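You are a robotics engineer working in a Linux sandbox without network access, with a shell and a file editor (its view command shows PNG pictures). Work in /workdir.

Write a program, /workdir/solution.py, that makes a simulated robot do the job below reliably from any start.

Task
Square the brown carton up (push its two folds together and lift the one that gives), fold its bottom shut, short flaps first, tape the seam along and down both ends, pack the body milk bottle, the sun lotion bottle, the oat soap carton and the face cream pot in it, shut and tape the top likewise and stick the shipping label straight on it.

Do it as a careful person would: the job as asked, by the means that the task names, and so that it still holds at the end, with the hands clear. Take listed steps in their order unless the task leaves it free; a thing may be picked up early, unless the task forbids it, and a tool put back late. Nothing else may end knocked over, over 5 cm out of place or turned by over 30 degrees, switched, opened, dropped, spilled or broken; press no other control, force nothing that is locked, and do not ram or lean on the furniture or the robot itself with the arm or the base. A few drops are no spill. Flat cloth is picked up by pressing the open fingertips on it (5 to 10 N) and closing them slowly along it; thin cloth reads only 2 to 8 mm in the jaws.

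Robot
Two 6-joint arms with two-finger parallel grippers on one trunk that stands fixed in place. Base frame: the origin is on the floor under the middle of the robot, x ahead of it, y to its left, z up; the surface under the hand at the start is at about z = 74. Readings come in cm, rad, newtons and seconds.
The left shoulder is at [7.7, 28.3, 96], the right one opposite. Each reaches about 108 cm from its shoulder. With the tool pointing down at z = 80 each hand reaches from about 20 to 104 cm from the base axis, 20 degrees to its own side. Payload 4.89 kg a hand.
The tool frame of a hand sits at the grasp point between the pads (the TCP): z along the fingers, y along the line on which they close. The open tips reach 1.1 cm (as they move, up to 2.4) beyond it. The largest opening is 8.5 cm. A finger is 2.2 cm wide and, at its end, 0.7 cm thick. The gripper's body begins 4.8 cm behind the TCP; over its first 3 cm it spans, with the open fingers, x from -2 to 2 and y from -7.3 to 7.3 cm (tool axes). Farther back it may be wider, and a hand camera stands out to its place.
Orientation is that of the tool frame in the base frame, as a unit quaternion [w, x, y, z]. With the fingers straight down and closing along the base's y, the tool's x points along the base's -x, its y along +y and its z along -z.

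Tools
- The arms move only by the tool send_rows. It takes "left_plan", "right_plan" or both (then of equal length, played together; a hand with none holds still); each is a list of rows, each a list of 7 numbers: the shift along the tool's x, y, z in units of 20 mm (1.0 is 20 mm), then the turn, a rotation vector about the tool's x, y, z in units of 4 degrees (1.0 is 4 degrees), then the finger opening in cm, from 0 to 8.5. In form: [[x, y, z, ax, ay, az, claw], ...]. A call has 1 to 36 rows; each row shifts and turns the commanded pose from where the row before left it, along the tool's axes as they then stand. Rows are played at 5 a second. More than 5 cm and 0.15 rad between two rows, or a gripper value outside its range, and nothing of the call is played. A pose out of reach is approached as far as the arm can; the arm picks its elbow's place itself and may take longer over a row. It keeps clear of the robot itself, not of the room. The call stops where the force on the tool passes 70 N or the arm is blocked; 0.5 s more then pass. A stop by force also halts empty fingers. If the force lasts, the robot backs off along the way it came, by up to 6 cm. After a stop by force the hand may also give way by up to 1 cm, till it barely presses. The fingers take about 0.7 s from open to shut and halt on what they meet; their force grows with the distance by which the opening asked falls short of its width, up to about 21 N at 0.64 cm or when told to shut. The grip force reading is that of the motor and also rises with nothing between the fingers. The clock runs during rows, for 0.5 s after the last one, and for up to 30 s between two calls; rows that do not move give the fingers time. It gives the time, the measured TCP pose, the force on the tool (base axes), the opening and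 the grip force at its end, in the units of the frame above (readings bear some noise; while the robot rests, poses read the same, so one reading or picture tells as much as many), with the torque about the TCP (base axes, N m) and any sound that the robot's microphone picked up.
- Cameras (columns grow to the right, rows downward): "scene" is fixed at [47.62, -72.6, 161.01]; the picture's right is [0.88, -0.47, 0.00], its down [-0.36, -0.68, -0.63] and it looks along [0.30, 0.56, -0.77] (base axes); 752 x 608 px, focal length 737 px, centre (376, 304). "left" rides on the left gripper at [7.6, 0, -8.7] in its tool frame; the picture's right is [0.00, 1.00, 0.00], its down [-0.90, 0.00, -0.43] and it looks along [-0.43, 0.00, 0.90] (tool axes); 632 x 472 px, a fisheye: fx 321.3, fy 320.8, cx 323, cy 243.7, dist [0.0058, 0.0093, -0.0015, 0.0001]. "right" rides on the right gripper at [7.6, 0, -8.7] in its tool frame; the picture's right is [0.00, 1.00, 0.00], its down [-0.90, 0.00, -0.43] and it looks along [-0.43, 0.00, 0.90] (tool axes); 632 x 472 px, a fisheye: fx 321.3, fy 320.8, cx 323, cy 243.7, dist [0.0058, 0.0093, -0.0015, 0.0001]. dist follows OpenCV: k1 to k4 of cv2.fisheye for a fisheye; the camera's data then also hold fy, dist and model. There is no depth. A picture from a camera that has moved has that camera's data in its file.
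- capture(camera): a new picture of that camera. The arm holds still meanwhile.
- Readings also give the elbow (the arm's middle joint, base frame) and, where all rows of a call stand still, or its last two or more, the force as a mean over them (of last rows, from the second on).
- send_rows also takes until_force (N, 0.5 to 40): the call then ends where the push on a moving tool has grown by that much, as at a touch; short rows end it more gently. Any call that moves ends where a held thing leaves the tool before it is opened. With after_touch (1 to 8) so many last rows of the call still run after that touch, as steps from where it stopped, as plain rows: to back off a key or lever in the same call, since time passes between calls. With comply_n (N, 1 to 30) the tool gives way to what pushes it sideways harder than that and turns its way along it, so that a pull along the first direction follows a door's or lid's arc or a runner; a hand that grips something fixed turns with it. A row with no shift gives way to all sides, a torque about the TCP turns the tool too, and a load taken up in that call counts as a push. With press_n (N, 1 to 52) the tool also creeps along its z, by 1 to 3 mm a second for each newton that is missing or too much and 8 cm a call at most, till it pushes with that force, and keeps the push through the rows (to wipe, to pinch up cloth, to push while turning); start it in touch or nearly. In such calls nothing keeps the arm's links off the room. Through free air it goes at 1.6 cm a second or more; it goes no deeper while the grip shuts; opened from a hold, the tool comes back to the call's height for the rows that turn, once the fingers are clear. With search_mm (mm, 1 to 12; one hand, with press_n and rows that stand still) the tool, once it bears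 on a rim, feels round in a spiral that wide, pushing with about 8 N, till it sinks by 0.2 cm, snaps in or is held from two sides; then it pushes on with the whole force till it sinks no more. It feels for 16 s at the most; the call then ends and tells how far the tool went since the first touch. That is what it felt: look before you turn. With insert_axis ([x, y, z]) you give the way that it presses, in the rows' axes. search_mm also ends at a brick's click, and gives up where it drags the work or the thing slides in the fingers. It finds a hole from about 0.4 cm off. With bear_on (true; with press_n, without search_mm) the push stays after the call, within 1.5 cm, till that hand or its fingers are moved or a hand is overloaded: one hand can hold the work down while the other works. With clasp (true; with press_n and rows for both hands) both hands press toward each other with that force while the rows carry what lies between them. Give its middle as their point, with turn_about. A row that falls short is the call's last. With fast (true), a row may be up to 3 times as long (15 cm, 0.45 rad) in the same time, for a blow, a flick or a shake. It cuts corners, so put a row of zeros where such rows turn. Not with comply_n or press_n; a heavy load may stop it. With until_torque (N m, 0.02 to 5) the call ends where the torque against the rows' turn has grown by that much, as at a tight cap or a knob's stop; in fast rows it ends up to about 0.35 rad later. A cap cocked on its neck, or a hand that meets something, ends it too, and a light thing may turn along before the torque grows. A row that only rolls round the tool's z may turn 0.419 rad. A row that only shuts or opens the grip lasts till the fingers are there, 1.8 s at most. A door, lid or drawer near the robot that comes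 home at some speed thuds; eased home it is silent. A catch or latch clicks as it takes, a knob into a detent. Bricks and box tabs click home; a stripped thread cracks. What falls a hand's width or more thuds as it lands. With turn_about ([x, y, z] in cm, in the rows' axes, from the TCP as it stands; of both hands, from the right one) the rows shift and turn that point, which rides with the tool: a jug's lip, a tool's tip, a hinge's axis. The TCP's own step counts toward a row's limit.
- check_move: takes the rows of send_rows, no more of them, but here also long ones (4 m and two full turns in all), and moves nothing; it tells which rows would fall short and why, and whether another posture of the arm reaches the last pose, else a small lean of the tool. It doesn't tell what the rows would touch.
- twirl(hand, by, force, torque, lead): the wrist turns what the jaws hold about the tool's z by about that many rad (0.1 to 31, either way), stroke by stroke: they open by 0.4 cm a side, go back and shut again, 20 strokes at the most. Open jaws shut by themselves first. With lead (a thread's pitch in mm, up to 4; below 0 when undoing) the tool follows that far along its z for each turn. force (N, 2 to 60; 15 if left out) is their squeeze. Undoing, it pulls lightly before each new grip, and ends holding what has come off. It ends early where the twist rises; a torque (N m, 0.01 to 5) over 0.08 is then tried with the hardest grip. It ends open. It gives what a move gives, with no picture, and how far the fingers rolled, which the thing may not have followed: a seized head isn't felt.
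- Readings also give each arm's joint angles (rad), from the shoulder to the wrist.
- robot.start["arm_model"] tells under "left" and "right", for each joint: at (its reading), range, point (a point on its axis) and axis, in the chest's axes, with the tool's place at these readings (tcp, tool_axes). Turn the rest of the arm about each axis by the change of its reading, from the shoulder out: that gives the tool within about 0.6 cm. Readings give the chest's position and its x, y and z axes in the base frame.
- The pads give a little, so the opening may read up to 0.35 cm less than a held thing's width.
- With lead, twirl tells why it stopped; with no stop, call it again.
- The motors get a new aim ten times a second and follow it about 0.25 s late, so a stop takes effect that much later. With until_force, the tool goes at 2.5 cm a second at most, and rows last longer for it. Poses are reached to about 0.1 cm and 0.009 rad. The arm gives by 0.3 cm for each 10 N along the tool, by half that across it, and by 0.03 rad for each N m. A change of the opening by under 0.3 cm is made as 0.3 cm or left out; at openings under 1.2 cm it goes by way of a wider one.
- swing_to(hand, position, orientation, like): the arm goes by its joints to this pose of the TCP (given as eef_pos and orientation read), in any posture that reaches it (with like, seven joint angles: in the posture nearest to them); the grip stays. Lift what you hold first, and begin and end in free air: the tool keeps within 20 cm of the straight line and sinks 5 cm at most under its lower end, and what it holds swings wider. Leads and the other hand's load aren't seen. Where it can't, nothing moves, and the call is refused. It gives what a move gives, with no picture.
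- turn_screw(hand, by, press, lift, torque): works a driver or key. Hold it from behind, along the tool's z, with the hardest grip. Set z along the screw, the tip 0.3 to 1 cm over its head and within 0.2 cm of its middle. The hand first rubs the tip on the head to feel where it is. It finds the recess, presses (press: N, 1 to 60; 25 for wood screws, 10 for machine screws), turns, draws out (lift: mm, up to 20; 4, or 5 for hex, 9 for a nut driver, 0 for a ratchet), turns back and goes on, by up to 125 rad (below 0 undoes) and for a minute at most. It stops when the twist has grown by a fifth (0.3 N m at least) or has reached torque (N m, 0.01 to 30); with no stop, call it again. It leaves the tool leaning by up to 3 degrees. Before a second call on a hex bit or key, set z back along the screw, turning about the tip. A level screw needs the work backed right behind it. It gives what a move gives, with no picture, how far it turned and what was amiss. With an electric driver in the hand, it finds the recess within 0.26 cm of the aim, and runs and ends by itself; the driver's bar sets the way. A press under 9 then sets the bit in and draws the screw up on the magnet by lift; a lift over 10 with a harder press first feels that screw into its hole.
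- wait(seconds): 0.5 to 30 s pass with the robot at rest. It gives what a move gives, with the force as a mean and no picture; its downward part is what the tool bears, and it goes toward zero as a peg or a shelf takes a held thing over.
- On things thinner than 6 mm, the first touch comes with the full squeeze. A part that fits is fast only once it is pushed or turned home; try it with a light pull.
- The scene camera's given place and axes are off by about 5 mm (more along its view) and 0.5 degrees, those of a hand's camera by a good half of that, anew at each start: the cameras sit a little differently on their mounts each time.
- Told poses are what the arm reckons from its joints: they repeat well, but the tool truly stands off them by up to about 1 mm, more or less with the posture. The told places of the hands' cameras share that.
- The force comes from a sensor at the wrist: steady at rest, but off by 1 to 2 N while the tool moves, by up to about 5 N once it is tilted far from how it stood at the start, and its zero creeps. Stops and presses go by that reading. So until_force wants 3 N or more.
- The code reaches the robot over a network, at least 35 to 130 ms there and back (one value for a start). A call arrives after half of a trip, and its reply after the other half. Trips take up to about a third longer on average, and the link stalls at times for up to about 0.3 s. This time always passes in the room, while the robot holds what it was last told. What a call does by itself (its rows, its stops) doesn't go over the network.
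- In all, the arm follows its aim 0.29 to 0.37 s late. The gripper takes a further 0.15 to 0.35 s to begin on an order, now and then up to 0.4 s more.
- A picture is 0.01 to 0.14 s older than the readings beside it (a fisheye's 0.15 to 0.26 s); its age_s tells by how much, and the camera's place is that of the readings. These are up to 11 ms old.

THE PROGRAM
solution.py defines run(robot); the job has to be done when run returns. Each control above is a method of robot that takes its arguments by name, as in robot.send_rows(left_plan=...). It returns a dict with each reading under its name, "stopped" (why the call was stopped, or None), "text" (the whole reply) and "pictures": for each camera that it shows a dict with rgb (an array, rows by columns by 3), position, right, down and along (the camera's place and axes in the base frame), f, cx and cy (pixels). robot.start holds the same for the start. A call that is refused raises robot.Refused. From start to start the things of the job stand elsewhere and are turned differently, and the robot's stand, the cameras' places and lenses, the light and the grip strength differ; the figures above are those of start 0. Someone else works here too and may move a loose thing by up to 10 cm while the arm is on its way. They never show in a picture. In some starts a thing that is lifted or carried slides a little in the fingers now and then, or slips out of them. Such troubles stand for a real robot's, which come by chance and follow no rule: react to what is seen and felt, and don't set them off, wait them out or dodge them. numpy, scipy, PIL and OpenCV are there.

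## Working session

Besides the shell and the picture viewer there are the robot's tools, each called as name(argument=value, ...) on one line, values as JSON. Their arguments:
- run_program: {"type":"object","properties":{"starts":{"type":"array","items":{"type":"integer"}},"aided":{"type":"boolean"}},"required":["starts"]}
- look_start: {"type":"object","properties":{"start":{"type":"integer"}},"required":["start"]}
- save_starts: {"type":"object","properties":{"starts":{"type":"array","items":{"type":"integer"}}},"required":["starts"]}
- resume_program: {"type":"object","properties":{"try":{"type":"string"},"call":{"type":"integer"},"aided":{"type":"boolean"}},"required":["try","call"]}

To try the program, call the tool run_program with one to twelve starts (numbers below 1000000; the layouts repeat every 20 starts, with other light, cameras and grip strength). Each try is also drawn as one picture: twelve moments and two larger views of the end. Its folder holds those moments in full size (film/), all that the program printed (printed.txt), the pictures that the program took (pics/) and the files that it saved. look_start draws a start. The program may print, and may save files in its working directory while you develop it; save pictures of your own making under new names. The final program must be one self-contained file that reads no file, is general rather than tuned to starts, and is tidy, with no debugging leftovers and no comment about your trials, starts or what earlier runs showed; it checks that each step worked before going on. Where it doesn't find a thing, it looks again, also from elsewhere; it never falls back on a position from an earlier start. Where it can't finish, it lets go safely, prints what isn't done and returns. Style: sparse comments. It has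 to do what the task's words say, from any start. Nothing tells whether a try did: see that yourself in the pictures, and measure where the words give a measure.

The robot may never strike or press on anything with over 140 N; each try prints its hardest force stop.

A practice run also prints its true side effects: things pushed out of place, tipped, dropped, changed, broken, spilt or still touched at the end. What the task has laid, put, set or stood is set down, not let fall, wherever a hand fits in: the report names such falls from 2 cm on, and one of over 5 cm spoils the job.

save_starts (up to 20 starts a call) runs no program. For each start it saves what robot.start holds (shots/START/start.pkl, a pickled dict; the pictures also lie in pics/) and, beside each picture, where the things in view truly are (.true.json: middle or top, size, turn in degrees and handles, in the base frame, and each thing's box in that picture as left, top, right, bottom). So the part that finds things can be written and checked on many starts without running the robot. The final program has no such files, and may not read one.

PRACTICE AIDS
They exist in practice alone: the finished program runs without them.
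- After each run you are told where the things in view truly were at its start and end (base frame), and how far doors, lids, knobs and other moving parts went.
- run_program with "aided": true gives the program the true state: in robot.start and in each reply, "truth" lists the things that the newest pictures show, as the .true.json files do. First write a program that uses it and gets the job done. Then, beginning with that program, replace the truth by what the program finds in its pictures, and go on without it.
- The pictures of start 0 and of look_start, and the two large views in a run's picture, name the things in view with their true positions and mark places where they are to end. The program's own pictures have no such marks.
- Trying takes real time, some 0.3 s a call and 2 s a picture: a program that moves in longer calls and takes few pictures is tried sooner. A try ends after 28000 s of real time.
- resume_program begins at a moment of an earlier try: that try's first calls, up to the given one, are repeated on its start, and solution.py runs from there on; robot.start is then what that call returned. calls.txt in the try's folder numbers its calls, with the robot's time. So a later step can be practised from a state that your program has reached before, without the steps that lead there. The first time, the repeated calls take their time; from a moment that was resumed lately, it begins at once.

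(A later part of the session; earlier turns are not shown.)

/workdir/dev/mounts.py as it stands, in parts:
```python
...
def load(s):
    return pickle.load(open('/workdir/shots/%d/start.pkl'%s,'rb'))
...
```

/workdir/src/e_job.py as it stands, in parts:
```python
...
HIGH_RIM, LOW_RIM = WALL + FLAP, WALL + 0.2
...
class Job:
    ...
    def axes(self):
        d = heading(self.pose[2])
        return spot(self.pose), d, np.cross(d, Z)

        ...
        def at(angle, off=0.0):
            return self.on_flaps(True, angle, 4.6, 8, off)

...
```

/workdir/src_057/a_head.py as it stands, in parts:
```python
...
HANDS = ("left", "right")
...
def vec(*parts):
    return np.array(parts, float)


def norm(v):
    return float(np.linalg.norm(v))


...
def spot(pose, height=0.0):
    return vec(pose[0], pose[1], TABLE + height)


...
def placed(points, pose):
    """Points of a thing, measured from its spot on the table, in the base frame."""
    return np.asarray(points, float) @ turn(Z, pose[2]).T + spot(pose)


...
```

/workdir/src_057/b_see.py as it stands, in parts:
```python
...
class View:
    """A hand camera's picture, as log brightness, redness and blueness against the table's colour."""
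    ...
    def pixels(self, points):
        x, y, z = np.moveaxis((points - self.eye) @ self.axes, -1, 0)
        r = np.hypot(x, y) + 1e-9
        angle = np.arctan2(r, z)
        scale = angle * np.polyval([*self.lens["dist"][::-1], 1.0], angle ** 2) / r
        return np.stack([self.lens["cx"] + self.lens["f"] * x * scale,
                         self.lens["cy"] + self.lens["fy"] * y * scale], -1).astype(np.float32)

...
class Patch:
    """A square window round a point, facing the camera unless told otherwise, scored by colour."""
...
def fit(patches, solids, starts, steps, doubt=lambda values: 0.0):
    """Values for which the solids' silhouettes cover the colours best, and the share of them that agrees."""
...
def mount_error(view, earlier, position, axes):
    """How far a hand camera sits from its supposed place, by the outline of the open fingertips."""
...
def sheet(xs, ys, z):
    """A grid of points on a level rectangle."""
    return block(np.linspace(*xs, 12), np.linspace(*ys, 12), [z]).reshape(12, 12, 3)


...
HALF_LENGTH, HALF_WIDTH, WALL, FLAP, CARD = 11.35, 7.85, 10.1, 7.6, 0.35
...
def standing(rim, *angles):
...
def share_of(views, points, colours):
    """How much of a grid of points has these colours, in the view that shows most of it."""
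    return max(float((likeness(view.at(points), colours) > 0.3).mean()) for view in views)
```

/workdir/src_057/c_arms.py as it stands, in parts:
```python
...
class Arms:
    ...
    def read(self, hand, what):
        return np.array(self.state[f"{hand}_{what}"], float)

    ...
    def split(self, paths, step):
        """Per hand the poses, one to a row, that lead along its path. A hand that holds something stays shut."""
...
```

```bash
cd /workdir && sed -n 400,770p src/e_job.py
```

```text
            if again is not None and norm((again - gun)[:2]) < 1.5:
                break
            gun = self.find("tape gun", "right", down(gun[2]), (-6, 0, 0))
        expect(arms.one("right", grip, step=0.5, until_force=8), "the tape gun's handle isn't free")
        self.taken_from["right"] = grip
        arms.grasp("right", 2.2)
        arms.one("right", shifted(grip, (self.rim + 11) * Z), step=1.5)

    def see_fallen_gun(self):
        for lookout in LOOKOUTS:
            gun = locate_fallen_gun(self.overview(*lookout), vec(self.edge + 18, -10), 45, (0, self.rim))
            if gun is not None:
                floor, hand, views = self.rim * (gun[2] > TABLE + self.rim), HANDS[int(gun[1] < 0)], []
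                for aside in (8, -8):
                    above = spot(gun, max(self.rim + 14, floor + 24)) + aside * heading(gun[3] + 90)
                    beyond = max(above[0] - 76, 0)
                    self.arms.travel(self.rim + 14, **{hand: (above - X * beyond, leaning(-X, beyond), WIDE)})
                    views += self.arms.look(hand)
                gun = locate_fallen_gun(views, gun, 14, [floor])
                if gun is not None:
                    return gun
        raise Failed("I can't find the tape gun")

    def lay_gun_right(self, gun, side):
        """Held by the end of its handle, the gun pivots till it hangs, and can then be laid down on any side."""
        arms, home = self.arms, self.gun_home
        on_edge, flipped = side % 2, side not in (0, -1)
        end = gun[:3] - 6 * gun_axes(*gun[3:])[:, 0]
        out = (end - RIGHT_REACH_CENTRE) * (1, 1, 0)
        far, askew = norm(out), gun[3] - bearing(out)
        reaching = (turn(heading(gun[3] + 90), -np.interp(far, (76, 91), (0, 30)) * cosd(askew))
                    @ turn(heading(gun[3]), -np.interp(far, (89, 99), (0, 25)) * sind(askew)))
        grip = (vec(*end[:2], max(end[2], TABLE + 2.7)),
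                reaching @ down(20 + np.clip(wrap(gun[3] + 180 * flipped - 20), -153, 147)), 4.8 + on_edge)
        rest, ahead = placed(GUN_HANDLE - 6 * X + 2 * on_edge * Z, home), heading(home[2])

        def laying(angle, lean, roll=0.0):
            """A gun on edge comes down aslant, with its roll lowest, so that it sinks onto its plate."""
            return (rest + 26.5 * (ahead * (1 - cosd(angle)) + Z * sind(angle)),
                    turn(ahead, roll * on_edge) @ leaning(-ahead, lean), 6.0)

        self.overview(-10, 38)
        above, past = spot(end - unit(out) * max(far - 84, 0), 26), vec(min(end[0], 80), -30, TABLE + 32)
        arms.travel(32, right=(past, *grip[1:]))
        arms.one("right", (above, None, None), shifted(grip, 5 * Z))
        arms.one("right", grip, step=0.5, until_force=8)
        if norm(arms.measured("right")[0] - grip[0]) > 1.5:
            arms.drag("right", end - Z, grip[1], 8 * unit((rest - end) * (1, 1, 0)), 12)
            raise Failed("the end of the tape gun's handle wasn't free")
        self.taken_from["right"] = grip
        arms.grasp("right", 3.0, 1.3)
        over = vec(min(rest[0] + 8, 62), -32, TABLE + 39)
        arms.one("right", *((point, None, None) for point in (grip[0] + 5 * Z, above, past, over)), step=1.5)
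        arms.travel(39, right=(over, down(home[2]), 0.0))
        arms.one("right", (over, leaning(-ahead, -33 * flipped), None), (over, leaning(-ahead, 20), None),
                 shifted(laying(60, 38), 5 * Z), laying(60, 38), laying(45, 32), laying(30, 26, 12),
                 laying(15, 20, 25), laying(0, 15, 50), step=1.0)
        arms.release("right", 6.0)
        arms.one("right", shifted(arms.aim["right"], -6 * arms.aim["right"][1][:, 2]), (rest + 20 * Z, None, None))

    def fetch_gun(self):
        """Brings a gun that has fallen, or can't be gripped where it lies, back to its place."""
        for tries in range(4):
            if self.gun_home is None:
                return
            gun = self.see_fallen_gun()
            side = round(wrap(gun[5]) / 90)
            if (side == 0 and abs(wrap(gun[3] - self.gun_home[2])) < 20
                    and norm(gun[:3] - placed(GUN_HANDLE, self.gun_home)) < 2.5 + 2 * tries):
                self.seen["tape gun"], self.gun_home = self.gun_home, None
                return
            self.lay_gun_right(gun, side)
        raise Failed("the tape gun won't lie as it should")

    def gun_at(self, along, height, tilt, held):
        """The right hand's pose for a place of the roller over the seam; held is the gun's sag and length."""
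        c, d, _ = self.axes()
        a, b = -d * sind(tilt) - Z * cosd(tilt), -d * cosd(tilt) + Z * sind(tilt)
        gun = np.column_stack([a, b, np.cross(a, b)])
        return (c + d * along + (self.rim + CARD / 2 + height) * Z + gun @ vec(-held[1], GUN_GRIP[1], -0.15),
                gun @ gun_in_hand(held[0]), 0.0)

    def see_roller(self, held):
        """Measures how the gun sits in the fingers, from the left camera's view of its roller."""
        view = self.arms.look("left")[0]
        position, axes = self.arms.measured("right")

        def roller(values):
            points = np.vstack([drum(1.3, (-2.4, 2.4)), block([-3], [1.25], (-2.4, 2.4))])
            return [(points - vec(-values[1], GUN_GRIP[1], -0.15)) @ gun_in_hand(values[0]) @ axes.T + position]

        patch = Patch(view, roller(held)[0].mean(axis=0), 9, "tape orange")
        patch.score = ndimage.grey_closing(patch.score, 15)  # bridges the glint on the tape
        held, share = fit([patch], roller, [held + (sag, slide) for sag in range(-12, 13, 2) for slide in range(-2, 3)],
                          (1.0, 0.4), lambda values: (values[1] + GUN_GRIP[0]) ** 2)
        expect(share > 0.35 and abs(held[0] - 7) < 14, "the tape gun has turned in the fingers")
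        return held

    def lay_tape(self):
        """Rolls the tape up the far wall, along the seam and down the near wall, where it tears off."""
        arms = self.arms
        _, d, n = self.axes()
        held, leg = vec(8.0, 20.3), 6.0 if self.rim > LOW_RIM else 4.5
        arms.one("right", self.gun_at(-15.5, 9, 0, held))
        for _ in range(3):
            arms.one("right", self.gun_at(-14.5, 2.0, 0, held), step=1.5)
            before, held = held, self.see_roller(held)
            if abs(held - before) @ (0.36, 1) < 0.6:
                break

        def roll(*places, step, shift=(0.0, 0.0)):
            poses = [self.gun_at(along + shift[0], up + shift[1], tilt, held) for along, up, tilt in places]
            arms.one("right", *poses, step=step)

        def bear(place, way, stiffness):
            """Shifts the roller that way (along, up) till it presses as it should."""
            shift = 0.0
            for _ in range(4):
                roll(place, step=0.4, shift=vec(*way) * shift)
                arms.wait()
                push = (free - arms.force("right")) @ (d * way[0] + Z * way[1])
                if -1.3 < push - ROLLER_PUSH < 2.8:
                    break
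                shift = np.clip(shift + (ROLLER_PUSH - push) / stiffness, -1.5, 1.5)
            expect(push > 4, "the roller doesn't bear on the carton")
            return vec(*way) * shift

        roll((-14.5, -leg, 0), step=1.5)
        arms.wait()
        free = arms.force("right")
        shift = bear((-10.9, -leg, 0), (1, 0), 5)
        roll((-10.9, -leg / 2, 5), (-10.9, -0.3, 12), step=0.6, shift=shift)
        roll((-11.2, 0.7, 15), (-11.2, 1.1, 15), (-10.5, 1.1, 15), step=0.3, shift=shift / 2)
        shift = bear((-9.5, 0.9, 15), (0, -1), 20)
        roll((-4, 0.9, 20), step=0.8, shift=shift)

        # The tape now holds the flaps; the left hand makes way and pins the carton from the side.
        lifted = shifted(arms.aim["left"], 4 * Z)
        arms.one("left", lifted, shifted(lifted, 12 * n), self.pressing(n, -1, 13, 5, 5.0),
                 self.pressing(n, -1, 6, 2.5, 5.0))
        arms.one("left", self.pressing(n, -1, 6, -0.9, 5.0), step=0.6)
        roll((4, 0.8, 35), (10.5, 0.5, 55), step=0.9, shift=shift)
        roll((12.5, 0.5, 58), (13.2, 0, 60), (13.6, -1.5, 60), step=0.6, shift=shift)
        arms.wait()
        free = arms.force("right")
        shift = bear((11.8, -1.5, 60), (-1, 0), 14)
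        roll((11.8, -leg, 60), step=0.6, shift=shift)
        roll((14.5, -leg, 60), (16, 2 - leg, 55), (16, 8, 30), step=1.5)
        arms.both([shifted(arms.aim["left"], 8 * Z + 6 * n), shifted(arms.aim["right"], 12 * X - 22 * Y)])

    def is_taped(self):
        """Whether there is tape on both sides of the whole seam and on both end walls."""
        c, d, _ = self.axes()
        top = self.rim + CARD / 2
        self.arms.travel(top + 14, left=(c + 11 * d + (top + 14) * Z, leaning(d, 25), WIDE),
                         right=(c - 11 * d + (top + 14) * Z, leaning(heading(self.pose[2] + 145), 25), WIDE))
        views = self.arms.look(*HANDS)
        grids = [sheet((x, x + 7), (y, y + 0.4), top) for x in (-10.5, -3.5, 3.5) for y in (-0.9, 0.5)]
        grids += [sheet((top - 3.2, top - 1), (-0.9, 0.9), x)[..., ::-1] for x in (HALF_LENGTH, -HALF_LENGTH)]
        return all(share_of(views, placed(grid, self.pose), "tape orange") > 0.7 for grid in grids)

    def tape(self):
        arms = self.arms
        if self.flaps.min() > 85 and self.is_taped():
            return
        self.fetch_gun()
        _, d, _ = self.see_flaps()
        self.gun_home = self.seen["tape gun"]
        self.find("tape gun", "right", down(self.gun_home[2]), (-6, 0, 0))
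        arms.travel(self.rim + 13, left=self.pressing(d, 8, 0, 6.5, WIDE))
        arms.one("left", self.pressing(d, 8, 0, 2, 8.0), self.pressing(d, 8, 0, 0, 7.0),
                 self.pressing(d, 8, 0, -0.8, 7.0), step=0.8)
        expect(7 < arms.force("left")[2] < 35, "the flaps don't lie flat under the fingers")
        self.take_gun()
        self.lay_tape()
        self.flaps = np.full(4, 90.0)
        self.put_back("right")
        self.gun_home = None
        self.see_flaps()
        expect(self.is_taped(), "the tape doesn't cover the seam and both ends")

    # Packing

    def drag_clear(self, name, grip):
        """Draws a thing by its top away from its neighbours and from the tray's rim."""
        arms, pose, half = self.arms, self.seen[name], GOODS[name][0] / 2
        arms.one("left", shifted(grip, 22 * Z))
        views = arms.look("left")
        others = {other: locate(views, other, pose, 18) for other in GOODS if other != name}
        corners = placed(block((-14.3, 14.3), (-9.3, 9.3), [0]), self.seen["tray"])
        room = room_round([placed(THINGS[other].solids[0], at) for other, at in others.items() if at is not None]
                          + [corners[[a, b]] for a, b in ((0, 1), (1, 3), (3, 2), (2, 0))])
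        needed = np.vstack([outline((-1.5, 1.5), (-half - 2.2, half + 2.2)) @ grip[1].T + grip[0],
                            placed(THINGS[name].solids[0] * 0.9, pose)])
        shift = max((reach * heading(yaw) for reach in (1.5, 3, 4.5, 6) for yaw in range(0, 360, 15)),
                    key=lambda way: min(room(*(needed + way)[:, :2].T).min(), 1.5) - 0.1 * norm(way))
        arms.drag("left", spot(pose, 2.5), grip[1], shift, 7)
        self.seen[name] = pose + shift

    def grip_on(self, name, floor=0.4):
        """Fingers open round a thing, with the camera on the side away from the carton."""
        pose, (width, height, _) = self.seen[name], GOODS[name]
        way = self.axes()[2] if "pot" in name else heading(115 + wrap(pose[2] - 115, 180))
        middle = placed(X, pose) - 0.6 * way if "bottle" in name else spot(pose)
        return opened(tips_at(middle + (floor + height) * Z, leaning(way, 0), width), width + 1.8)

    def lift(self, name, grip):
        self.taken_from["left"] = grip
        self.arms.grasp("left", GOODS[name][0])
        self.arms.one("left", shifted(grip, 3 * Z), step=1.0)

    def take(self, name):
        arms, axes, clear = self.arms, leaning(self.axes()[2], 0), (5.2 - GOODS[name][1]) * Z
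        self.seen.setdefault(name, self.seen["tray"])
        self.find(name, "left", axes)
        for _ in range(4):
            arms.travel(self.rim + 10 if arms.aim["left"][0][2] > TABLE + 15 else 12,
                        left=opened(shifted(self.grip_on(name), clear), WIDE))
            before, pose = self.seen[name], locate(arms.look("left"), name, self.seen[name], 14)
            self.seen[name] = self.find(name, "left", axes) if pose is None else pose
            if pose is not None and norm((pose - before)[:2]) < 1.5:
                break
        grip = self.grip_on(name)
        arms.one("left", *[shifted(grip, clear)] * 3)
        if not arms.one("left", grip, step=0.5, until_force=6):
            self.drag_clear(name, grip)
            raise Failed(f"there was no room beside the {name}")
        self.lift(name, grip)

    def take_again(self, name):
        """Picks up a thing that fell into the carton, if the hand fits round it."""
        grip = self.grip_on(name, GOODS[name][2][2])
        self.arms.travel(22, left=shifted(grip, 18 * Z))
        with contextlib.suppress(Failed):
            if self.arms.one("left", grip, step=0.5, until_force=6):
                self.lift(name, grip)
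                return True
        self.let_go()
        print(f"The {name} stays as it lies in the carton.")
        return False

    def part_bottles(self):
        """Opens the fingers between the bottles, which makes a bed for the soap."""
        arms = self.arms
        c, d, n = self.axes()
        middle = np.mean([(spot(self.seen[name]) - c) @ d for name in GOODS if "bottle" in name])
        between = tips_at(c + np.clip(middle, -1.5, 1.5) * d - 1.8 * n + 2.1 * Z, leaning(n, 0), 0.0)
        arms.travel(self.rim + 13, left=shifted(between, 4 * Z))
        arms.one("left", between, step=0.5, until_force=10)
        if arms.measured("left")[0][2] < between[0][2] + 0.9:
            between = tips_at(c - 1.8 * n + 2.1 * Z, leaning(n, 0), 0.0)
            arms.one("left", *(opened(shifted(between, -0.02 * gap ** 2 * Z), gap)
                               for gap in (2, 4, 6, 7, 8, WIDE, WIDE)))
            arms.grip("left", 6.0)
        arms.one("left", shifted(arms.aim["left"], 20 * Z))

    def is_packed(self, name):
        arms = self.arms
        c, _, n = self.axes()
        arms.travel(22, left=(c - 2 * n + 22 * Z, leaning(n, 0), WIDE))
        pose = locate(arms.look("left"), name, c, 11)
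        if pose is None or any(abs(turn(Z, -self.pose[2]) @ (spot(pose) - c)) > (HALF_LENGTH, HALF_WIDTH, 1)):
            return False
        self.seen[name] = pose
        return True

    def pack(self, name):
        arms = self.arms
        c, d, n = self.see_flaps()
        width, height, (along, across, floor) = GOODS[name]
        if name not in self.seen or not self.is_packed(name):
            if name == "oat soap carton":
                self.part_bottles()
            self.take(name)
        elif not self.take_again(name):
            return
        goal = tips_at(c + d * along + n * across + (floor + height) * Z, leaning(n, 0), width)
        arms.travel(self.rim + 13, left=shifted(goal, (self.rim + 1.5 - floor) * Z))
        arms.check_hold("left")
        if arms.one("left", shifted(goal, 1.2 * Z), step=0.5, until_force=8):
            arms.one("left", shifted(goal, -0.8 * Z), step=0.25, until_force=4)
        expect(arms.measured("left")[0][2] - goal[0][2] + floor < 4.8, f"the {name} doesn't go in")
        arms.release("left", width + 1.2)
        arms.one("left", (c - 2 * n + 22 * Z, None, None), step=2.0)
        expect(self.is_packed(name), f"I don't see the {name} in the carton")

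    # Labelling

    def take_label(self):
        """Pinches the corner that stands out over the feeder, from the right side, and peels the label off."""
        arms = self.arms
        label = self.find("label", "right", down())
        along, inward = heading(label[2]), heading(label[2] + 90)
        axes = frame(inward * cosd(26) - Z * sind(26), -along)

        def corner(depth, height, gap):
            return opened(tips_at(placed((-4.7, depth - 3.8, 7.5 + height), label), axes, 0.0), gap)

        arms.travel(20, right=corner(-3, 1, 3.0))
        expect(arms.one("right", corner(1.8, 0, 3.0), step=0.5, until_force=6), "the label's corner isn't free")
        arms.one("right", corner(1.8, 0.6, 3.0), corner(1.8, 0.6, 0.0), corner(1.8, 0.6, 0.0))
        arms.one("right", corner(1.8, 5, 0.0), corner(0, 10, 0.0), step=0.5)

    def lay_label(self):
        arms = self.arms
        c, d, n = self.see_flaps()
        top = self.rim + CARD / 2
        arms.travel(top + 14, left=self.pressing(n, 0, 2, 10, WIDE))
        self.take_label()

        # The label droops from the pinch. Its far edge comes down beyond the seam, in which it could catch.
        aim = c + LABEL_ACROSS * n + top * Z
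        axes, pinch = frame(n * cosd(20) - Z * sind(20), d), aim + 4.7 * d + (3.8 - 5.8 * cosd(20)) * n

        def holding(back, height, gap=0.0):
            return opened(tips_at(pinch - back * n + height * Z, axes, 0.0), gap)

        def hanging(values):
            paper = block(np.linspace(-10.4, 1, 5), (-2.0, 5.8), [0])
            paper[:, 2] = -0.015 * paper[:, 0] ** 2
            plane = np.array([d, n * cosd(28) - Z * sind(28), Z * cosd(28) + n * sind(28)])
            return [pinch + 1.5 * n + 4.5 * Z + (paper @ turn(Z, values[2]).T + vec(*values[:2], 0)) @ plane]

        arms.travel(top + 12, right=holding(-1.5, 4.5))
        values, share = fit([Patch(arms.look("left")[0], aim + 3 * Z, 12, "white")], hanging,
                            list(itertools.product((-1, 0, 1), (-1, 0, 1), range(-20, 21, 5))), (0.4, 0.4, 3))
        expect(share > 0.55, "the label isn't in the fingers")
        axes, pinch = turn(Z, values[2]) @ axes, pinch - d * values[0] - n * values[1]
        arms.one("right", holding(-1.5, 4.5), holding(0, 1.7), step=0.5)
        arms.one("left", self.pressing(n, 0, -0.5, 4, 6.0), self.pressing(n, 0, -1.3, 2, 6.0))
        arms.one("left", self.pressing(n, 0, -1.3, -0.5, 6.0), step=0.4)
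        arms.grip("right", 1.0)
        arms.one("right", holding(5, 1.7, 1.0), step=0.5)
        arms.one("right", holding(12, 8, 1.0))

    def press_label(self):
        arms = self.arms
        c, _, n = self.axes()
        top = self.rim + CARD / 2
        for across, gap in itertools.product((-0.7, -3.0, -5.4), (8.0, 2.6)):
            above = self.pressing(n, 0, across, 1.5, gap, 8)
            arms.one("left", shifted(arms.aim["left"], 2 * Z), above, above, above, step=1.0)
            arms.one("left", shifted(above, -2 * Z), step=0.4)
        arms.one("left", shifted(arms.aim["left"], 3 * Z), self.pressing(n, 0, 2, 10, WIDE))
        aim = c + LABEL_ACROSS * n + top * Z
        stuck, share = fit([Patch(arms.look("left")[0], aim, 12, "white")],
                           lambda pose: [placed(block((-5.7, 5.7), (-3.8, 3.8), [top]), pose)],
                           [(aim[0], aim[1], self.pose[2])], (0.5, 0.5, 3))
        expect(share > 0.75 and abs(stuck[2] - self.pose[2]) < 5, "it doesn't lie flat and straight")


def run(robot):
    job = Job(robot)
    steps = job.steps()
    for done, (name, step) in enumerate(steps):
        try:
            job.attempt(step)
        except Failed as trouble:
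            print(f"Could not {name}: {trouble}.")
            if step != job.fetch_gun:
                print(f"Not done: {'; '.join(name for name, _ in steps[done:])}.")
                return
    print("The carton is packed, taped and labelled.")
```

```bash
cd /workdir && ls runs | tail -45 | tr '\n' ' '; ls runs/060_start244 runs/060_start244/pics | head -100 | tr '\n' ' '; cat dev/legs.py; cat dev/labels.py
```

```text
049_start217 049_start218 049_start219 050_start210 050_start216 050_start219 052_start210 052_start216 052_start219 053_start219 054_start219 055_start216 056_start216 057_start220 057_start221 057_start222 057_start223 057_start224 057_start225 057_start226 057_start227 057_start228 057_start229 058_start230 058_start231 058_start232 058_start233 058_start234 058_start235 058_start236 058_start237 058_start238 058_start239 060_start240 060_start241 060_start242 060_start243 060_start244 060_start245 060_start246 060_start247 060_start248 060_start249 061_start246 062_start246 runs/060_start244: calls.txt film film.png pics printed.txt solution.py  runs/060_start244/pics: 000_left.json 000_left.png 000_right.json 000_right.png 000_scene.json 000_scene.png 003_left.json 003_left.png 004_right.json 004_right.png 008_left.json 008_left.png 009_right.json 009_right.png 012_left.json 012_left.png 013_right.json 013_right.png 022_left.json 022_left.png 023_right.json 023_right.png 043_left.json 043_left.png 044_right.json 044_right.png 057_left.json 057_left.png 058_right.json 058_right.png 070_left.json 070_left.png 071_right.json 071_right.png 095_left.json 095_left.png 096_right.json 096_right.png 117_left.json 117_left.png 118_right.json 118_right.png 121_right.json 121_right.png 127_right.json 127_right.png 137_left.json 137_left.png 140_left.json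 140_left.png 178_left.json 178_left.png 179_right.json 179_right.png 183_left.json 183_left.png 184_right.json 184_right.png 187_left.json 187_left.png 188_right.json 188_right.png 200_left.json 200_left.png 201_right.json 201_right.png 212_left.json 212_left.png 213_right.json 213_right.png 222_left.json 222_left.png 223_right.json 223_right.png 226_left.json 226_left.png 229_left.json 229_left.png 244_left.json 244_left.png 248_left.json 248_left.png 249_right.json 249_right.png 252_left.json 252_left.png 255_left.json 255_left.png 270_left.json 270_left.png 273_left.json import glob,json,cv2,numpy as np,os,sys
rows=[]
for d in sorted(glob.glob('runs/'+sys.argv[1]+'_*')):
    fs=sorted(glob.glob(d+'/pics/*_left.png'))
    ims=[]
    for f in fs:
        j=json.load(open(f[:-4]+'.json')); n=int(os.path.basename(f)[:3]); r=d+'/pics/%03d_right.png'%(n+1)
        if j['position'][0]<50 and j['along'][0]>0.6 and os.path.exists(r):
            for g in (f,r):
                im=cv2.imread(g)[0:300,160:480].copy(); cv2.putText(im,'%s %s'%(d[14:],os.path.basename(g)[:5]),(4,16),0,.55,(0,255,255),1); ims.append(im)
    ims=ims or [np.zeros((300,320,3),np.uint8)]*2
    rows.append(np.hstack(ims[:2]+ims[-2:]))
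rows+= [rows[0]*0]*(len(rows)%2)
h=len(rows)//2
a=np.hstack([np.vstack(rows[:h]),np.vstack(rows[h:])])
cv2.imwrite('view/legs.png',cv2.resize(a,None,fx=.72,fy=.72,interpolation=cv2.INTER_AREA))
import sys,glob,json,cv2,pickle,os
for f in sorted(glob.glob('/workdir/src/*.py')): exec(compile(open(f).read(),f,'exec'))
np.set_printoptions(precision=2, suppress=True, linewidth=200)
def pic(f):
    j=json.load(open(f[:-4]+'.json')); j['rgb']=cv2.imread(f)[...,::-1].copy(); return j
def meas(st,hand):
    w,x,y,z=st[hand+'_orientation']; return np.array(st[hand+'_eef_pos'],float),Rotation.from_quat([x,y,z,w]).as_matrix()
def one(run):
    s=int(run.split('start')[1]); st=pickle.load(open('/workdir/shots/%d/start.pkl'%s,'rb')); M={}; Wh={}
    for hand in HANDS:
        p,a=meas(st,hand); v0=View(st['pictures'][hand]); v=View(pic(sorted(glob.glob(run+'/pics/*_%s.png'%hand))[1]),(0,0,0),v0.white)
        M[hand]=mount_error(v,v0,v.eye+v.axes@v0.axes.T@(p-v0.eye),v.axes@v0.axes.T@a); Wh[hand]=v0.white
    fs=[f for f in sorted(glob.glob(run+'/pics/*.png')) if 'scene' not in f]
    V=lambda f:(lambda h:View(pic(f),M[h],Wh[h]))(f[:-4].split('_')[-1])
    k=[i for i in range(len(fs)-1) if 'right' in fs[i] and 'right' in fs[i-1] and 'left' in fs[i+1]][-1]
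    views=[V(fs[k-2]),V(fs[k-1])]; mid=(views[0].eye+views[1].eye)/2
    pose,sh=fit([Patch(v,spot(mid,5),28,'card tape',240) for v in views],lambda v:[placed(p,v) for p in standing(LOW_RIM,90,90,90,90)],[(mid[0],mid[1],160)],(1,1,4))
    c,d=spot(pose),heading(pose[2]); n=np.cross(d,Z); top=LOW_RIM+CARD/2; aim=c+LABEL_ACROSS*n+top*Z; pinch=aim+4.7*d+(3.8-5.8*cosd(20))*n
    def hanging(values):
        paper = block(np.linspace(-10.4, 1, 5), (-2.0, 5.8), [0])
        paper[:, 2] = -0.015 * paper[:, 0] ** 2
        plane = np.array([d, n * cosd(28) - Z * sind(28), Z * cosd(28) + n * sind(28)])
        return [pinch + 4.5 * Z + (paper @ turn(Z, values[2]).T + vec(*values[:2], 0)) @ plane]
    v1,v2=V(fs[k+1]),V(fs[k+2])
    values, share = fit([Patch(v1, aim + 3 * Z, 12, "white")], hanging, list(itertools.product((-1, 0, 1), (-1, 0, 1), range(-20, 21, 5))), (0.4, 0.4, 3))
    stuck, sh2 = fit([Patch(v2, aim, 12, "white")], lambda pose: [placed(block((-5.7, 5.7), (-3.8, 3.8), [top]), pose)], [(aim[0], aim[1], pose[2])], (0.5, 0.5, 3))
    print(s,pose,'%.2f'%sh,'hang',values,'%.2f'%share,'stuck',vec((spot(stuck)-aim)@d,(spot(stuck)-aim)@n,stuck[2]-pose[2]),'%.2f'%sh2)
    im=v1.lens['rgb'][...,::-1].copy(); cv2.polylines(im,[cv2.convexHull(v1.pixels(hanging(values)[0]).round().astype(np.int32))],True,(0,0,255))
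    cv2.putText(im,str(s),(200,150),0,.6,(0,255,255),1)
    return im[130:330,190:450]
ims=[one(r) for r in sorted(sum((glob.glob('runs/%s_start*'%a) for a in sys.argv[1:]),[])) if not r.endswith('216')]
while len(ims)%5: ims.append(ims[0]*0)
cv2.imwrite('view/labels.png',cv2.resize(np.vstack([np.hstack(ims[i:i+5]) for i in range(0,len(ims),5)]),None,fx=1.4,fy=1.4))
```

```bash
cd /workdir && ls shots | tr '\n' ' '; cat > dev/taped.py <<'EOF'
import sys,glob,json,cv2,pickle,os
from multiprocessing import Pool
for f in sorted(glob.glob('/workdir/src/*.py')): exec(compile(open(f).read(),f,'exec'))
np.set_printoptions(precision=2, suppress=True, linewidth=200)
def pic(f):
    j=json.load(open(f[:-4]+'.json')); j['rgb']=cv2.imread(f)[...,::-1].copy(); return j
def one(run):
    s=int(run.split('start')[1]); M={}; Wh={}
    for hand in HANDS:
        fs=sorted(glob.glob(run+'/pics/*_%s.png'%hand))
        v0=View(pic(fs[0])); v=View(pic(fs[1]),(0,0,0),v0.white)
        # tool pose from the camera's nominal mount
        R=np.array([[0,1,0],[-.9,0,-.43],[-.43,0,.9]]).T; R=R/np.linalg.norm(R,axis=0)
        if os.path.exists('/workdir/shots/%d/start.pkl'%s):
            st=pickle.load(open('/workdir/shots/%d/start.pkl'%s,'rb'))
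            w,x,y,z=st[hand+'_orientation']; p,a=np.array(st[hand+'_eef_pos'],float),Rotation.from_quat([x,y,z,w]).as_matrix()
            p,a=v.eye+v.axes@v0.axes.T@(p-v0.eye),v.axes@v0.axes.T@a
        else:
            a=v.axes@R.T; p=v.eye-a@vec(7.6,0,-8.7)
        M[hand]=mount_error(v,v0,p,a); Wh[hand]=v0.white
    fs=[f for f in sorted(glob.glob(run+'/pics/*.png')) if 'scene' not in f]
    V=lambda f:(lambda h:View(pic(f),M[h],Wh[h]))(f[:-4].split('_')[-1])
    out=[]
    for i,f in enumerate(fs[:-1]):
        j=json.load(open(f[:-4]+'.json'))
        if 'left' in f and j['position'][0]<52 and j['along'][0]>0.6 and 'right' in fs[i+1]:
            rim=HIGH_RIM if j['position'][2]>110 else LOW_RIM
            k=i
            while json.load(open(fs[k-2][:-4]+'.json'))['along'][0]>0.6: k-=2
            sv=[V(fs[k-2]),V(fs[k-1])]; mid=(sv[0].eye+sv[1].eye)/2
            pose,sh=fit([Patch(v,spot(mid,rim/2),28,'card tape',240) for v in sv],lambda v:[placed(p,v) for p in standing(rim,90,90,90,90)],[(mid[0],mid[1],160)],(1,1,4))
            views=[V(f),V(fs[i+1])]
            out.append((run,os.path.basename(f)[:3],rim,pose,sh,[(v.lens,v.eye,v.white) for v in views],[M[h] for h in HANDS]))
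    return out
if __name__=='__main__':
    runs=sorted(sum((glob.glob('runs/%s_start*'%a) for a in sys.argv[1:]),[]))
    with Pool(6) as p: res=sum(p.map(one,runs),[])
    pickle.dump(res,open('/tmp/taped.pkl','wb'))
    print(len(res))
EOF
nproc; time python3 dev/taped.py 056 057 058 060
cat > dev/taped2.py <<'EOF'
import sys,glob,json,cv2,pickle,os
for f in sorted(glob.glob('/workdir/src/*.py')): exec(compile(open(f).read(),f,'exec'))
np.set_printoptions(precision=2, suppress=True, linewidth=200)
for run,n,rim,pose,sh,vs,M in pickle.load(open('/tmp/taped.pkl','rb')):
    views=[View(v[0],m,v[2]) for v,m in zip(vs,M)]
    top=rim+CARD/2
    grids = [sheet((x, x + 7), (y, y + 0.4), top) for x in (-10.5, -3.5, 3.5) for y in (-0.9, 0.5)]
    grids += [sheet((top - 3.2, top - 1), (-0.9, 0.9), x)[..., ::-1] for x in (HALF_LENGTH, -HALF_LENGTH)]
    s=np.array([share_of(views, placed(grid, pose), "tape orange") for grid in grids])
    print(run[5:],n,rim,'%.2f'%sh,s,'<<<' if s.min()<0.85 else '')
EOF
python3 dev/taped2.py
```

```text
0 1 10 11 12 13 14 15 16 17 18 19 2 200 201 202 203 204 205 206 207 208 209 210 211 212 213 214 215 216 217 218 219 220 221 222 223 224 225 226 227 228 229 230 231 232 233 234 235 236 237 238 239 3 4 5 6 7 8 9 2
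68
056_start216 157 10.299999999999999 0.65 [0.   0.   0.   0.   0.   0.   0.   0.01] <<<
056_start216 398 17.7 0.85 [0.25 0.25 0.   0.   0.   0.   0.   1.  ] <<<
056_start216 407 17.7 0.85 [0.25 0.2  0.   0.   0.   0.   0.   1.  ] <<<
056_start216 471 17.7 0.84 [1.   1.   1.   1.   1.   1.   1.   0.91] 
057_start220 182 17.7 0.94 [1. 1. 1. 1. 1. 1. 1. 1.] 
057_start220 423 10.299999999999999 0.96 [1. 1. 1. 1. 1. 1. 1. 1.] 
057_start221 177 17.7 0.93 [1.   1.   1.   1.   1.   1.   0.99 1.  ] 
057_start221 419 10.299999999999999 0.94 [1. 1. 1. 1. 1. 1. 1. 1.] 
057_start222 179 17.7 0.93 [1. 1. 1. 1. 1. 1. 1. 1.] 
057_start222 412 10.299999999999999 0.92 [1. 1. 1. 1. 1. 1. 1. 1.] 
057_start223 178 17.7 0.94 [1. 1. 1. 1. 1. 1. 1. 1.] 
057_start223 449 10.299999999999999 0.92 [1. 1. 1. 1. 1. 1. 1. 1.] 
057_start224 180 17.7 0.92 [1. 1. 1. 1. 1. 1. 1. 1.] 
057_start224 416 10.299999999999999 0.93 [1. 1. 1. 1. 1. 1. 1. 1.] 
057_start225 181 17.7 0.93 [1. 1. 1. 1. 1. 1. 1. 1.] 
057_start225 501 10.299999999999999 0.93 [1. 1. 1. 1. 1. 1. 1. 1.] 
057_start226 179 17.7 0.93 [1. 1. 1. 1. 1. 1. 1. 1.] 
057_start226 415 10.299999999999999 0.94 [1. 1. 1. 1. 1. 1. 1. 1.] 
057_start227 194 17.7 0.92 [1. 1. 1. 1. 1. 1. 1. 1.] 
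057_start227 437 10.299999999999999 0.95 [1. 1. 1. 1. 1. 1. 1. 1.] 
057_start228 183 17.7 0.92 [1. 1. 1. 1. 1. 1. 1. 1.] 
057_start228 419 10.299999999999999 0.00 [0. 0. 0. 0. 0. 0. 0. 0.] <<<
057_start229 172 17.7 0.93 [1. 1. 1. 1. 1. 1. 1. 1.] 
057_start229 409 10.299999999999999 0.94 [1. 1. 1. 1. 1. 1. 1. 1.] 
058_start230 288 17.7 0.92 [1. 1. 1. 1. 1. 1. 1. 1.] 
058_start230 519 10.299999999999999 0.94 [1. 1. 1. 1. 1. 1. 1. 1.] 
058_start231 191 17.7 0.93 [1. 1. 1. 1. 1. 1. 1. 1.] 
058_start231 426 10.299999999999999 0.94 [1. 1. 1. 1. 1. 1. 1. 1.] 
058_start232 183 17.7 0.95 [1. 1. 1. 1. 1. 1. 1. 1.] 
058_start232 422 10.299999999999999 0.96 [1. 1. 1. 1. 1. 1. 1. 1.] 
058_start233 181 17.7 0.92 [1. 1. 1. 1. 1. 1. 1. 1.] 
058_start233 424 10.299999999999999 0.93 [1. 1. 1. 1. 1. 1. 1. 1.] 
058_start234 181 17.7 0.92 [1. 1. 1. 1. 1. 1. 1. 1.] 
058_start234 416 10.299999999999999 0.93 [1. 1. 1. 1. 1. 1. 1. 1.] 
058_start235 182 17.7 0.93 [1. 1. 1. 1. 1. 1. 1. 1.] 
058_start235 414 10.299999999999999 0.95 [1. 1. 1. 1. 1. 1. 1. 1.] 
058_start236 190 17.7 0.93 [1. 1. 1. 1. 1. 1. 1. 1.] 
058_start236 428 10.299999999999999 0.93 [1. 1. 1. 1. 1. 1. 1. 1.] 
058_start237 191 17.7 0.93 [1. 1. 1. 1. 1. 1. 1. 1.] 
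058_start237 425 10.299999999999999 0.93 [1. 1. 1. 1. 1. 1. 1. 1.] 
058_start238 176 17.7 0.92 [1. 1. 1. 1. 1. 1. 1. 1.] 
058_start238 416 10.299999999999999 0.93 [1. 1. 1. 1. 1. 1. 1. 1.] 
058_start239 183 17.7 0.92 [1. 1. 1. 1. 1. 1. 1. 1.] 
058_start239 420 10.299999999999999 0.92 [1. 1. 1. 1. 1. 1. 1. 1.] 
060_start240 177 17.7 0.94 [1. 1. 1. 1. 1. 1. 1. 1.] 
060_start240 412 10.299999999999999 0.94 [1. 1. 1. 1. 1. 1. 1. 1.] 
060_start241 178 17.7 0.00 [0. 0. 0. 0. 0. 0. 0. 0.] <<<
060_start241 289 17.7 0.00 [0. 0. 0. 0. 0. 0. 0. 0.] <<<
060_start241 533 10.299999999999999 0.93 [1. 1. 1. 1. 1. 1. 1. 1.] 
060_start242 184 17.7 0.92 [1. 1. 1. 1. 1. 1. 1. 1.] 
060_start242 424 10.299999999999999 0.92 [1. 1. 1. 1. 1. 1. 1. 1.] 
060_start243 181 17.7 0.94 [1. 1. 1. 1. 1. 1. 1. 1.] 
060_start243 425 10.299999999999999 0.91 [1. 1. 1. 1. 1. 1. 1. 1.] 
060_start244 183 17.7 0.92 [1.   1.   1.   1.   1.   1.   0.91 1.  ] 
060_start244 422 10.299999999999999 0.93 [1.   1.   1.   1.   1.   1.   0.72 1.  ] <<<
060_start244 430 10.299999999999999 0.93 [1.   1.   1.   1.   1.   1.   0.65 1.  ] <<<
060_start244 502 10.299999999999999 0.93 [1.   1.   1.   1.   1.   1.   0.56 1.  ] <<<
060_start244 510 10.299999999999999 0.93 [1.   1.   1.   1.   1.   1.   0.78 1.  ] <<<
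060_start245 187 17.7 0.92 [1. 1. 1. 1. 1. 1. 1. 1.] 
060_start245 431 10.299999999999999 0.92 [1. 1. 1. 1. 1. 1. 1. 1.] 
060_start246 182 17.7 0.92 [1. 1. 1. 1. 1. 1. 1. 1.] 
060_start246 419 10.299999999999999 0.93 [0.99 1.   1.   1.   1.   1.   1.   1.  ] 
060_start247 180 17.7 0.91 [1. 1. 1. 1. 1. 1. 1. 1.] 
060_start247 415 10.299999999999999 0.93 [1. 1. 1. 1. 1. 1. 1. 1.] 
060_start248 176 17.7 0.92 [1. 1. 1. 1. 1. 1. 1. 1.] 
060_start248 411 10.299999999999999 0.93 [0.92 1.   1.   1.   1.   1.   1.   1.  ] 
060_start249 170 17.7 0.06 [0. 0. 0. 0. 0. 0. 0. 0.] <<<
060_start249 445 10.299999999999999 0.93 [1. 1. 1. 1. 1. 1. 1. 1.] 
real	0m22.672s
user	0m38.859s
sys	0m4.334s
```

```bash
cd /workdir && cat > dev/taped3.py <<'EOF'
import sys,glob,json,cv2,pickle,os
for f in sorted(glob.glob('/workdir/src/*.py')): exec(compile(open(f).read(),f,'exec'))
np.set_printoptions(precision=2, suppress=True, linewidth=200)
ims=[]
for run,n,rim,pose,sh,vs,M in pickle.load(open('/tmp/taped.pkl','rb')):
    if sh<0.8: continue
    views=[View(v[0],m,v[2]) for v,m in zip(vs,M)]
    top=rim+CARD/2
    row=[]
    for v,x in zip(views,(HALF_LENGTH,-HALF_LENGTH)):
        g=placed(sheet((top - 3.2, top - 1), (-0.9, 0.9), x)[..., ::-1],pose)
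        w=np.vstack([placed(sheet((top - 3.2, top - 1), ys, x)[..., ::-1],pose) for ys in ((-6.5,-4.5),(4.5,6.5))])
        t=v.at(g).reshape(-1,3); ww=v.at(w).reshape(-1,3)
        row+=[np.median(t,axis=0),np.median(ww,axis=0)]
        if run.endswith('244') or run.endswith('243'):
            im=v.lens['rgb'][...,::-1].copy(); cv2.polylines(im,[cv2.convexHull(v.pixels(g).reshape(-1,2).round().astype(np.int32))],True,(0,0,255))
            im=im[60:300,190:450].copy(); cv2.putText(im,run[-3:]+' '+n,(4,16),0,.55,(0,255,255),1); ims.append(im)
    print(run[14:],n,*row)
while len(ims)%4: ims.append(ims[0]*0)
cv2.imwrite('view/t.png',cv2.resize(np.vstack([np.hstack(ims[i:i+4]) for i in range(0,len(ims),4)]),None,fx=1.2,fy=1.2))
EOF
python3 dev/taped3.py
```

```text
216 398 [-0.21  0.16 -0.19] [-0.19  0.15 -0.18] [-0.99  0.38 -0.59] [-0.98  0.25 -0.43]
216 407 [-0.2   0.16 -0.18] [-0.18  0.16 -0.18] [-0.99  0.38 -0.61] [-0.98  0.25 -0.44]
216 471 [-0.31  0.36 -0.61] [-0.16  0.15 -0.18] [-0.92  0.37 -0.57] [-0.94  0.25 -0.43]
220 182 [-1.07  0.4  -1.02] [-0.87  0.18 -0.26] [-0.91  0.33 -0.46] [-0.91  0.2  -0.32]
220 423 [-1.12  0.4  -0.99] [-0.97  0.18 -0.27] [-0.96  0.31 -0.43] [-1.    0.2  -0.33]
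221 177 [-0.81  0.34 -0.62] [-0.72  0.17 -0.24] [-0.94  0.34 -0.5 ] [-0.94  0.21 -0.33]
221 419 [-0.83  0.34 -0.56] [-0.8   0.17 -0.25] [-0.98  0.33 -0.46] [-0.99  0.21 -0.35]
222 179 [-0.9   0.34 -0.57] [-0.85  0.18 -0.26] [-0.98  0.32 -0.45] [-1.01  0.19 -0.33]
222 412 [-0.87  0.33 -0.55] [-0.81  0.18 -0.27] [-0.91  0.32 -0.41] [-0.95  0.21 -0.33]
223 178 [-0.88  0.38 -0.9 ] [-0.73  0.17 -0.24] [-0.93  0.32 -0.43] [-0.98  0.2  -0.33]
223 449 [-1.1   0.36 -0.73] [-0.92  0.17 -0.26] [-1.02  0.3  -0.4 ] [-1.06  0.21 -0.34]
224 180 [-0.88  0.34 -0.63] [-0.78  0.16 -0.26] [-0.87  0.31 -0.43] [-0.91  0.21 -0.32]
224 416 [-0.94  0.33 -0.58] [-0.89  0.16 -0.27] [-0.96  0.32 -0.44] [-0.97  0.21 -0.34]
225 181 [-1.    0.37 -0.73] [-0.89  0.18 -0.25] [-0.96  0.32 -0.43] [-1.01  0.21 -0.34]
225 501 [-0.96  0.35 -0.62] [-0.91  0.18 -0.26] [-1.06  0.32 -0.45] [-1.06  0.22 -0.36]
226 179 [-0.87  0.38 -0.93] [-0.73  0.16 -0.25] [-0.91  0.34 -0.53] [-0.9   0.2  -0.33]
226 415 [-1.    0.39 -0.89] [-0.89  0.17 -0.26] [-1.09  0.33 -0.5 ] [-1.09  0.21 -0.37]
227 194 [-0.83  0.36 -0.69] [-0.77  0.18 -0.25] [-0.93  0.32 -0.49] [-0.94  0.2  -0.33]
227 437 [-0.85  0.35 -0.62] [-0.8   0.17 -0.26] [-1.03  0.33 -0.47] [-1.03  0.2  -0.35]
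228 183 [-0.82  0.33 -0.55] [-0.8   0.18 -0.26] [-1.    0.33 -0.46] [-0.99  0.2  -0.32]
229 172 [-1.07  0.36 -0.67] [-0.96  0.18 -0.26] [-1.01  0.34 -0.5 ] [-1.02  0.21 -0.33]
229 409 [-0.96  0.34 -0.57] [-0.92  0.17 -0.25] [-1.09  0.33 -0.48] [-1.09  0.21 -0.35]
230 288 [-0.93  0.39 -0.97] [-0.8   0.17 -0.25] [-0.96  0.33 -0.48] [-0.97  0.2  -0.33]
230 519 [-1.01  0.38 -0.91] [-0.84  0.17 -0.25] [-1.02  0.32 -0.47] [-1.01  0.2  -0.34]
231 191 [-1.03  0.39 -0.92] [-0.87  0.17 -0.25] [-1.08  0.33 -0.47] [-1.07  0.21 -0.33]
231 426 [-0.89  0.35 -0.64] [-0.83  0.17 -0.25] [-1.08  0.31 -0.43] [-1.08  0.21 -0.33]
232 183 [-1.01  0.4  -1.02] [-0.83  0.18 -0.25] [-0.85  0.33 -0.5 ] [-0.82  0.2  -0.3 ]
232 422 [-1.02  0.4  -0.99] [-0.86  0.18 -0.25] [-1.01  0.33 -0.47] [-0.98  0.21 -0.34]
233 181 [-0.98  0.38 -1.02] [-0.83  0.16 -0.27] [-1.03  0.33 -0.48] [-1.03  0.21 -0.35]
233 424 [-0.85  0.35 -0.72] [-0.76  0.16 -0.27] [-1.01  0.34 -0.51] [-0.98  0.21 -0.35]
234 181 [-0.93  0.35 -0.69] [-0.84  0.17 -0.28] [-0.95  0.31 -0.45] [-0.93  0.19 -0.3 ]
234 416 [-0.74  0.33 -0.59] [-0.7   0.17 -0.26] [-1.01  0.32 -0.47] [-0.99  0.19 -0.31]
235 182 [-0.91  0.38 -0.94] [-0.76  0.17 -0.27] [-0.96  0.32 -0.43] [-1.01  0.21 -0.33]
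235 414 [-1.07  0.35 -0.73] [-0.87  0.16 -0.28] [-0.93  0.31 -0.41] [-0.9   0.21 -0.33]
236 190 [-0.88  0.34 -0.67] [-0.78  0.16 -0.25] [-0.92  0.32 -0.45] [-0.93  0.21 -0.33]
236 428 [-0.79  0.33 -0.57] [-0.74  0.16 -0.24] [-0.98  0.32 -0.48] [-0.98  0.21 -0.34]
237 191 [-0.88  0.38 -0.89] [-0.79  0.17 -0.24] [-0.95  0.33 -0.48] [-0.99  0.21 -0.34]
237 425 [-0.98  0.37 -0.8 ] [-0.92  0.17 -0.25] [-1.    0.32 -0.45] [-0.99  0.22 -0.35]
238 176 [-0.85  0.33 -0.55] [-0.79  0.18 -0.27] [-1.02  0.35 -0.52] [-1.01  0.21 -0.33]
238 416 [-0.89  0.35 -0.58] [-0.86  0.18 -0.28] [-0.96  0.34 -0.48] [-0.98  0.21 -0.33]
239 183 [-0.82  0.33 -0.54] [-0.79  0.17 -0.25] [-0.86  0.33 -0.46] [-0.85  0.2  -0.34]
239 420 [-0.94  0.35 -0.58] [-0.9   0.18 -0.27] [-0.89  0.34 -0.48] [-0.92  0.21 -0.35]
240 177 [-0.98  0.38 -0.92] [-0.79  0.17 -0.24] [-1.18  0.35 -0.56] [-1.17  0.22 -0.36]
240 412 [-1.04  0.38 -0.89] [-0.9   0.17 -0.25] [-1.09  0.35 -0.52] [-1.06  0.21 -0.36]
241 533 [-0.88  0.34 -0.57] [-0.84  0.18 -0.26] [-0.94  0.32 -0.47] [-0.95  0.21 -0.34]
242 184 [-0.92  0.34 -0.58] [-0.85  0.17 -0.24] [-1.15  0.33 -0.51] [-1.19  0.21 -0.37]
242 424 [-0.9   0.34 -0.57] [-0.87  0.17 -0.25] [-1.01  0.32 -0.46] [-1.06  0.22 -0.36]
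243 181 [-0.97  0.39 -0.94] [-0.83  0.17 -0.24] [-0.9  0.3 -0.4] [-0.97  0.2  -0.34]
243 425 [-1.2   0.36 -0.75] [-1.05  0.17 -0.27] [-0.91  0.3  -0.41] [-0.93  0.2  -0.35]
244 183 [-0.82  0.34 -0.6 ] [-0.75  0.17 -0.24] [-0.97  0.31 -0.41] [-1.02  0.21 -0.33]
244 422 [-1.01  0.34 -0.56] [-0.91  0.18 -0.27] [-1.05  0.3  -0.39] [-1.12  0.22 -0.36]
244 430 [-0.91  0.33 -0.54] [-0.81  0.17 -0.25] [-0.98  0.3  -0.38] [-1.06  0.22 -0.35]
244 502 [-0.9   0.33 -0.55] [-0.83  0.17 -0.25] [-1.    0.3  -0.39] [-1.06  0.22 -0.35]
244 510 [-1.02  0.34 -0.58] [-0.95  0.18 -0.26] [-1.    0.3  -0.38] [-1.07  0.22 -0.35]
245 187 [-1.06  0.35 -0.66] [-0.95  0.17 -0.26] [-0.88  0.31 -0.42] [-0.93  0.21 -0.34]
245 431 [-1.    0.33 -0.58] [-0.94  0.17 -0.26] [-0.94  0.32 -0.45] [-0.98  0.21 -0.35]
246 182 [-1.14  0.38 -0.89] [-1.01  0.17 -0.26] [-0.89  0.33 -0.48] [-0.86  0.2  -0.32]
246 419 [-0.98  0.35 -0.7 ] [-0.92  0.16 -0.25] [-0.9   0.34 -0.52] [-0.86  0.2  -0.32]
247 180 [-0.98  0.35 -0.69] [-0.91  0.17 -0.26] [-0.93  0.33 -0.5 ] [-0.93  0.2  -0.34]
247 415 [-0.9   0.33 -0.59] [-0.88  0.17 -0.25] [-0.96  0.33 -0.49] [-0.96  0.21 -0.34]
248 176 [-0.85  0.34 -0.56] [-0.79  0.18 -0.26] [-1.03  0.34 -0.48] [-1.    0.2  -0.31]
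248 411 [-0.85  0.35 -0.59] [-0.81  0.18 -0.27] [-1.01  0.32 -0.45] [-1.    0.21 -0.32]
249 445 [-0.92  0.33 -0.56] [-0.88  0.17 -0.26] [-0.96  0.33 -0.49] [-0.95  0.21 -0.33]
```

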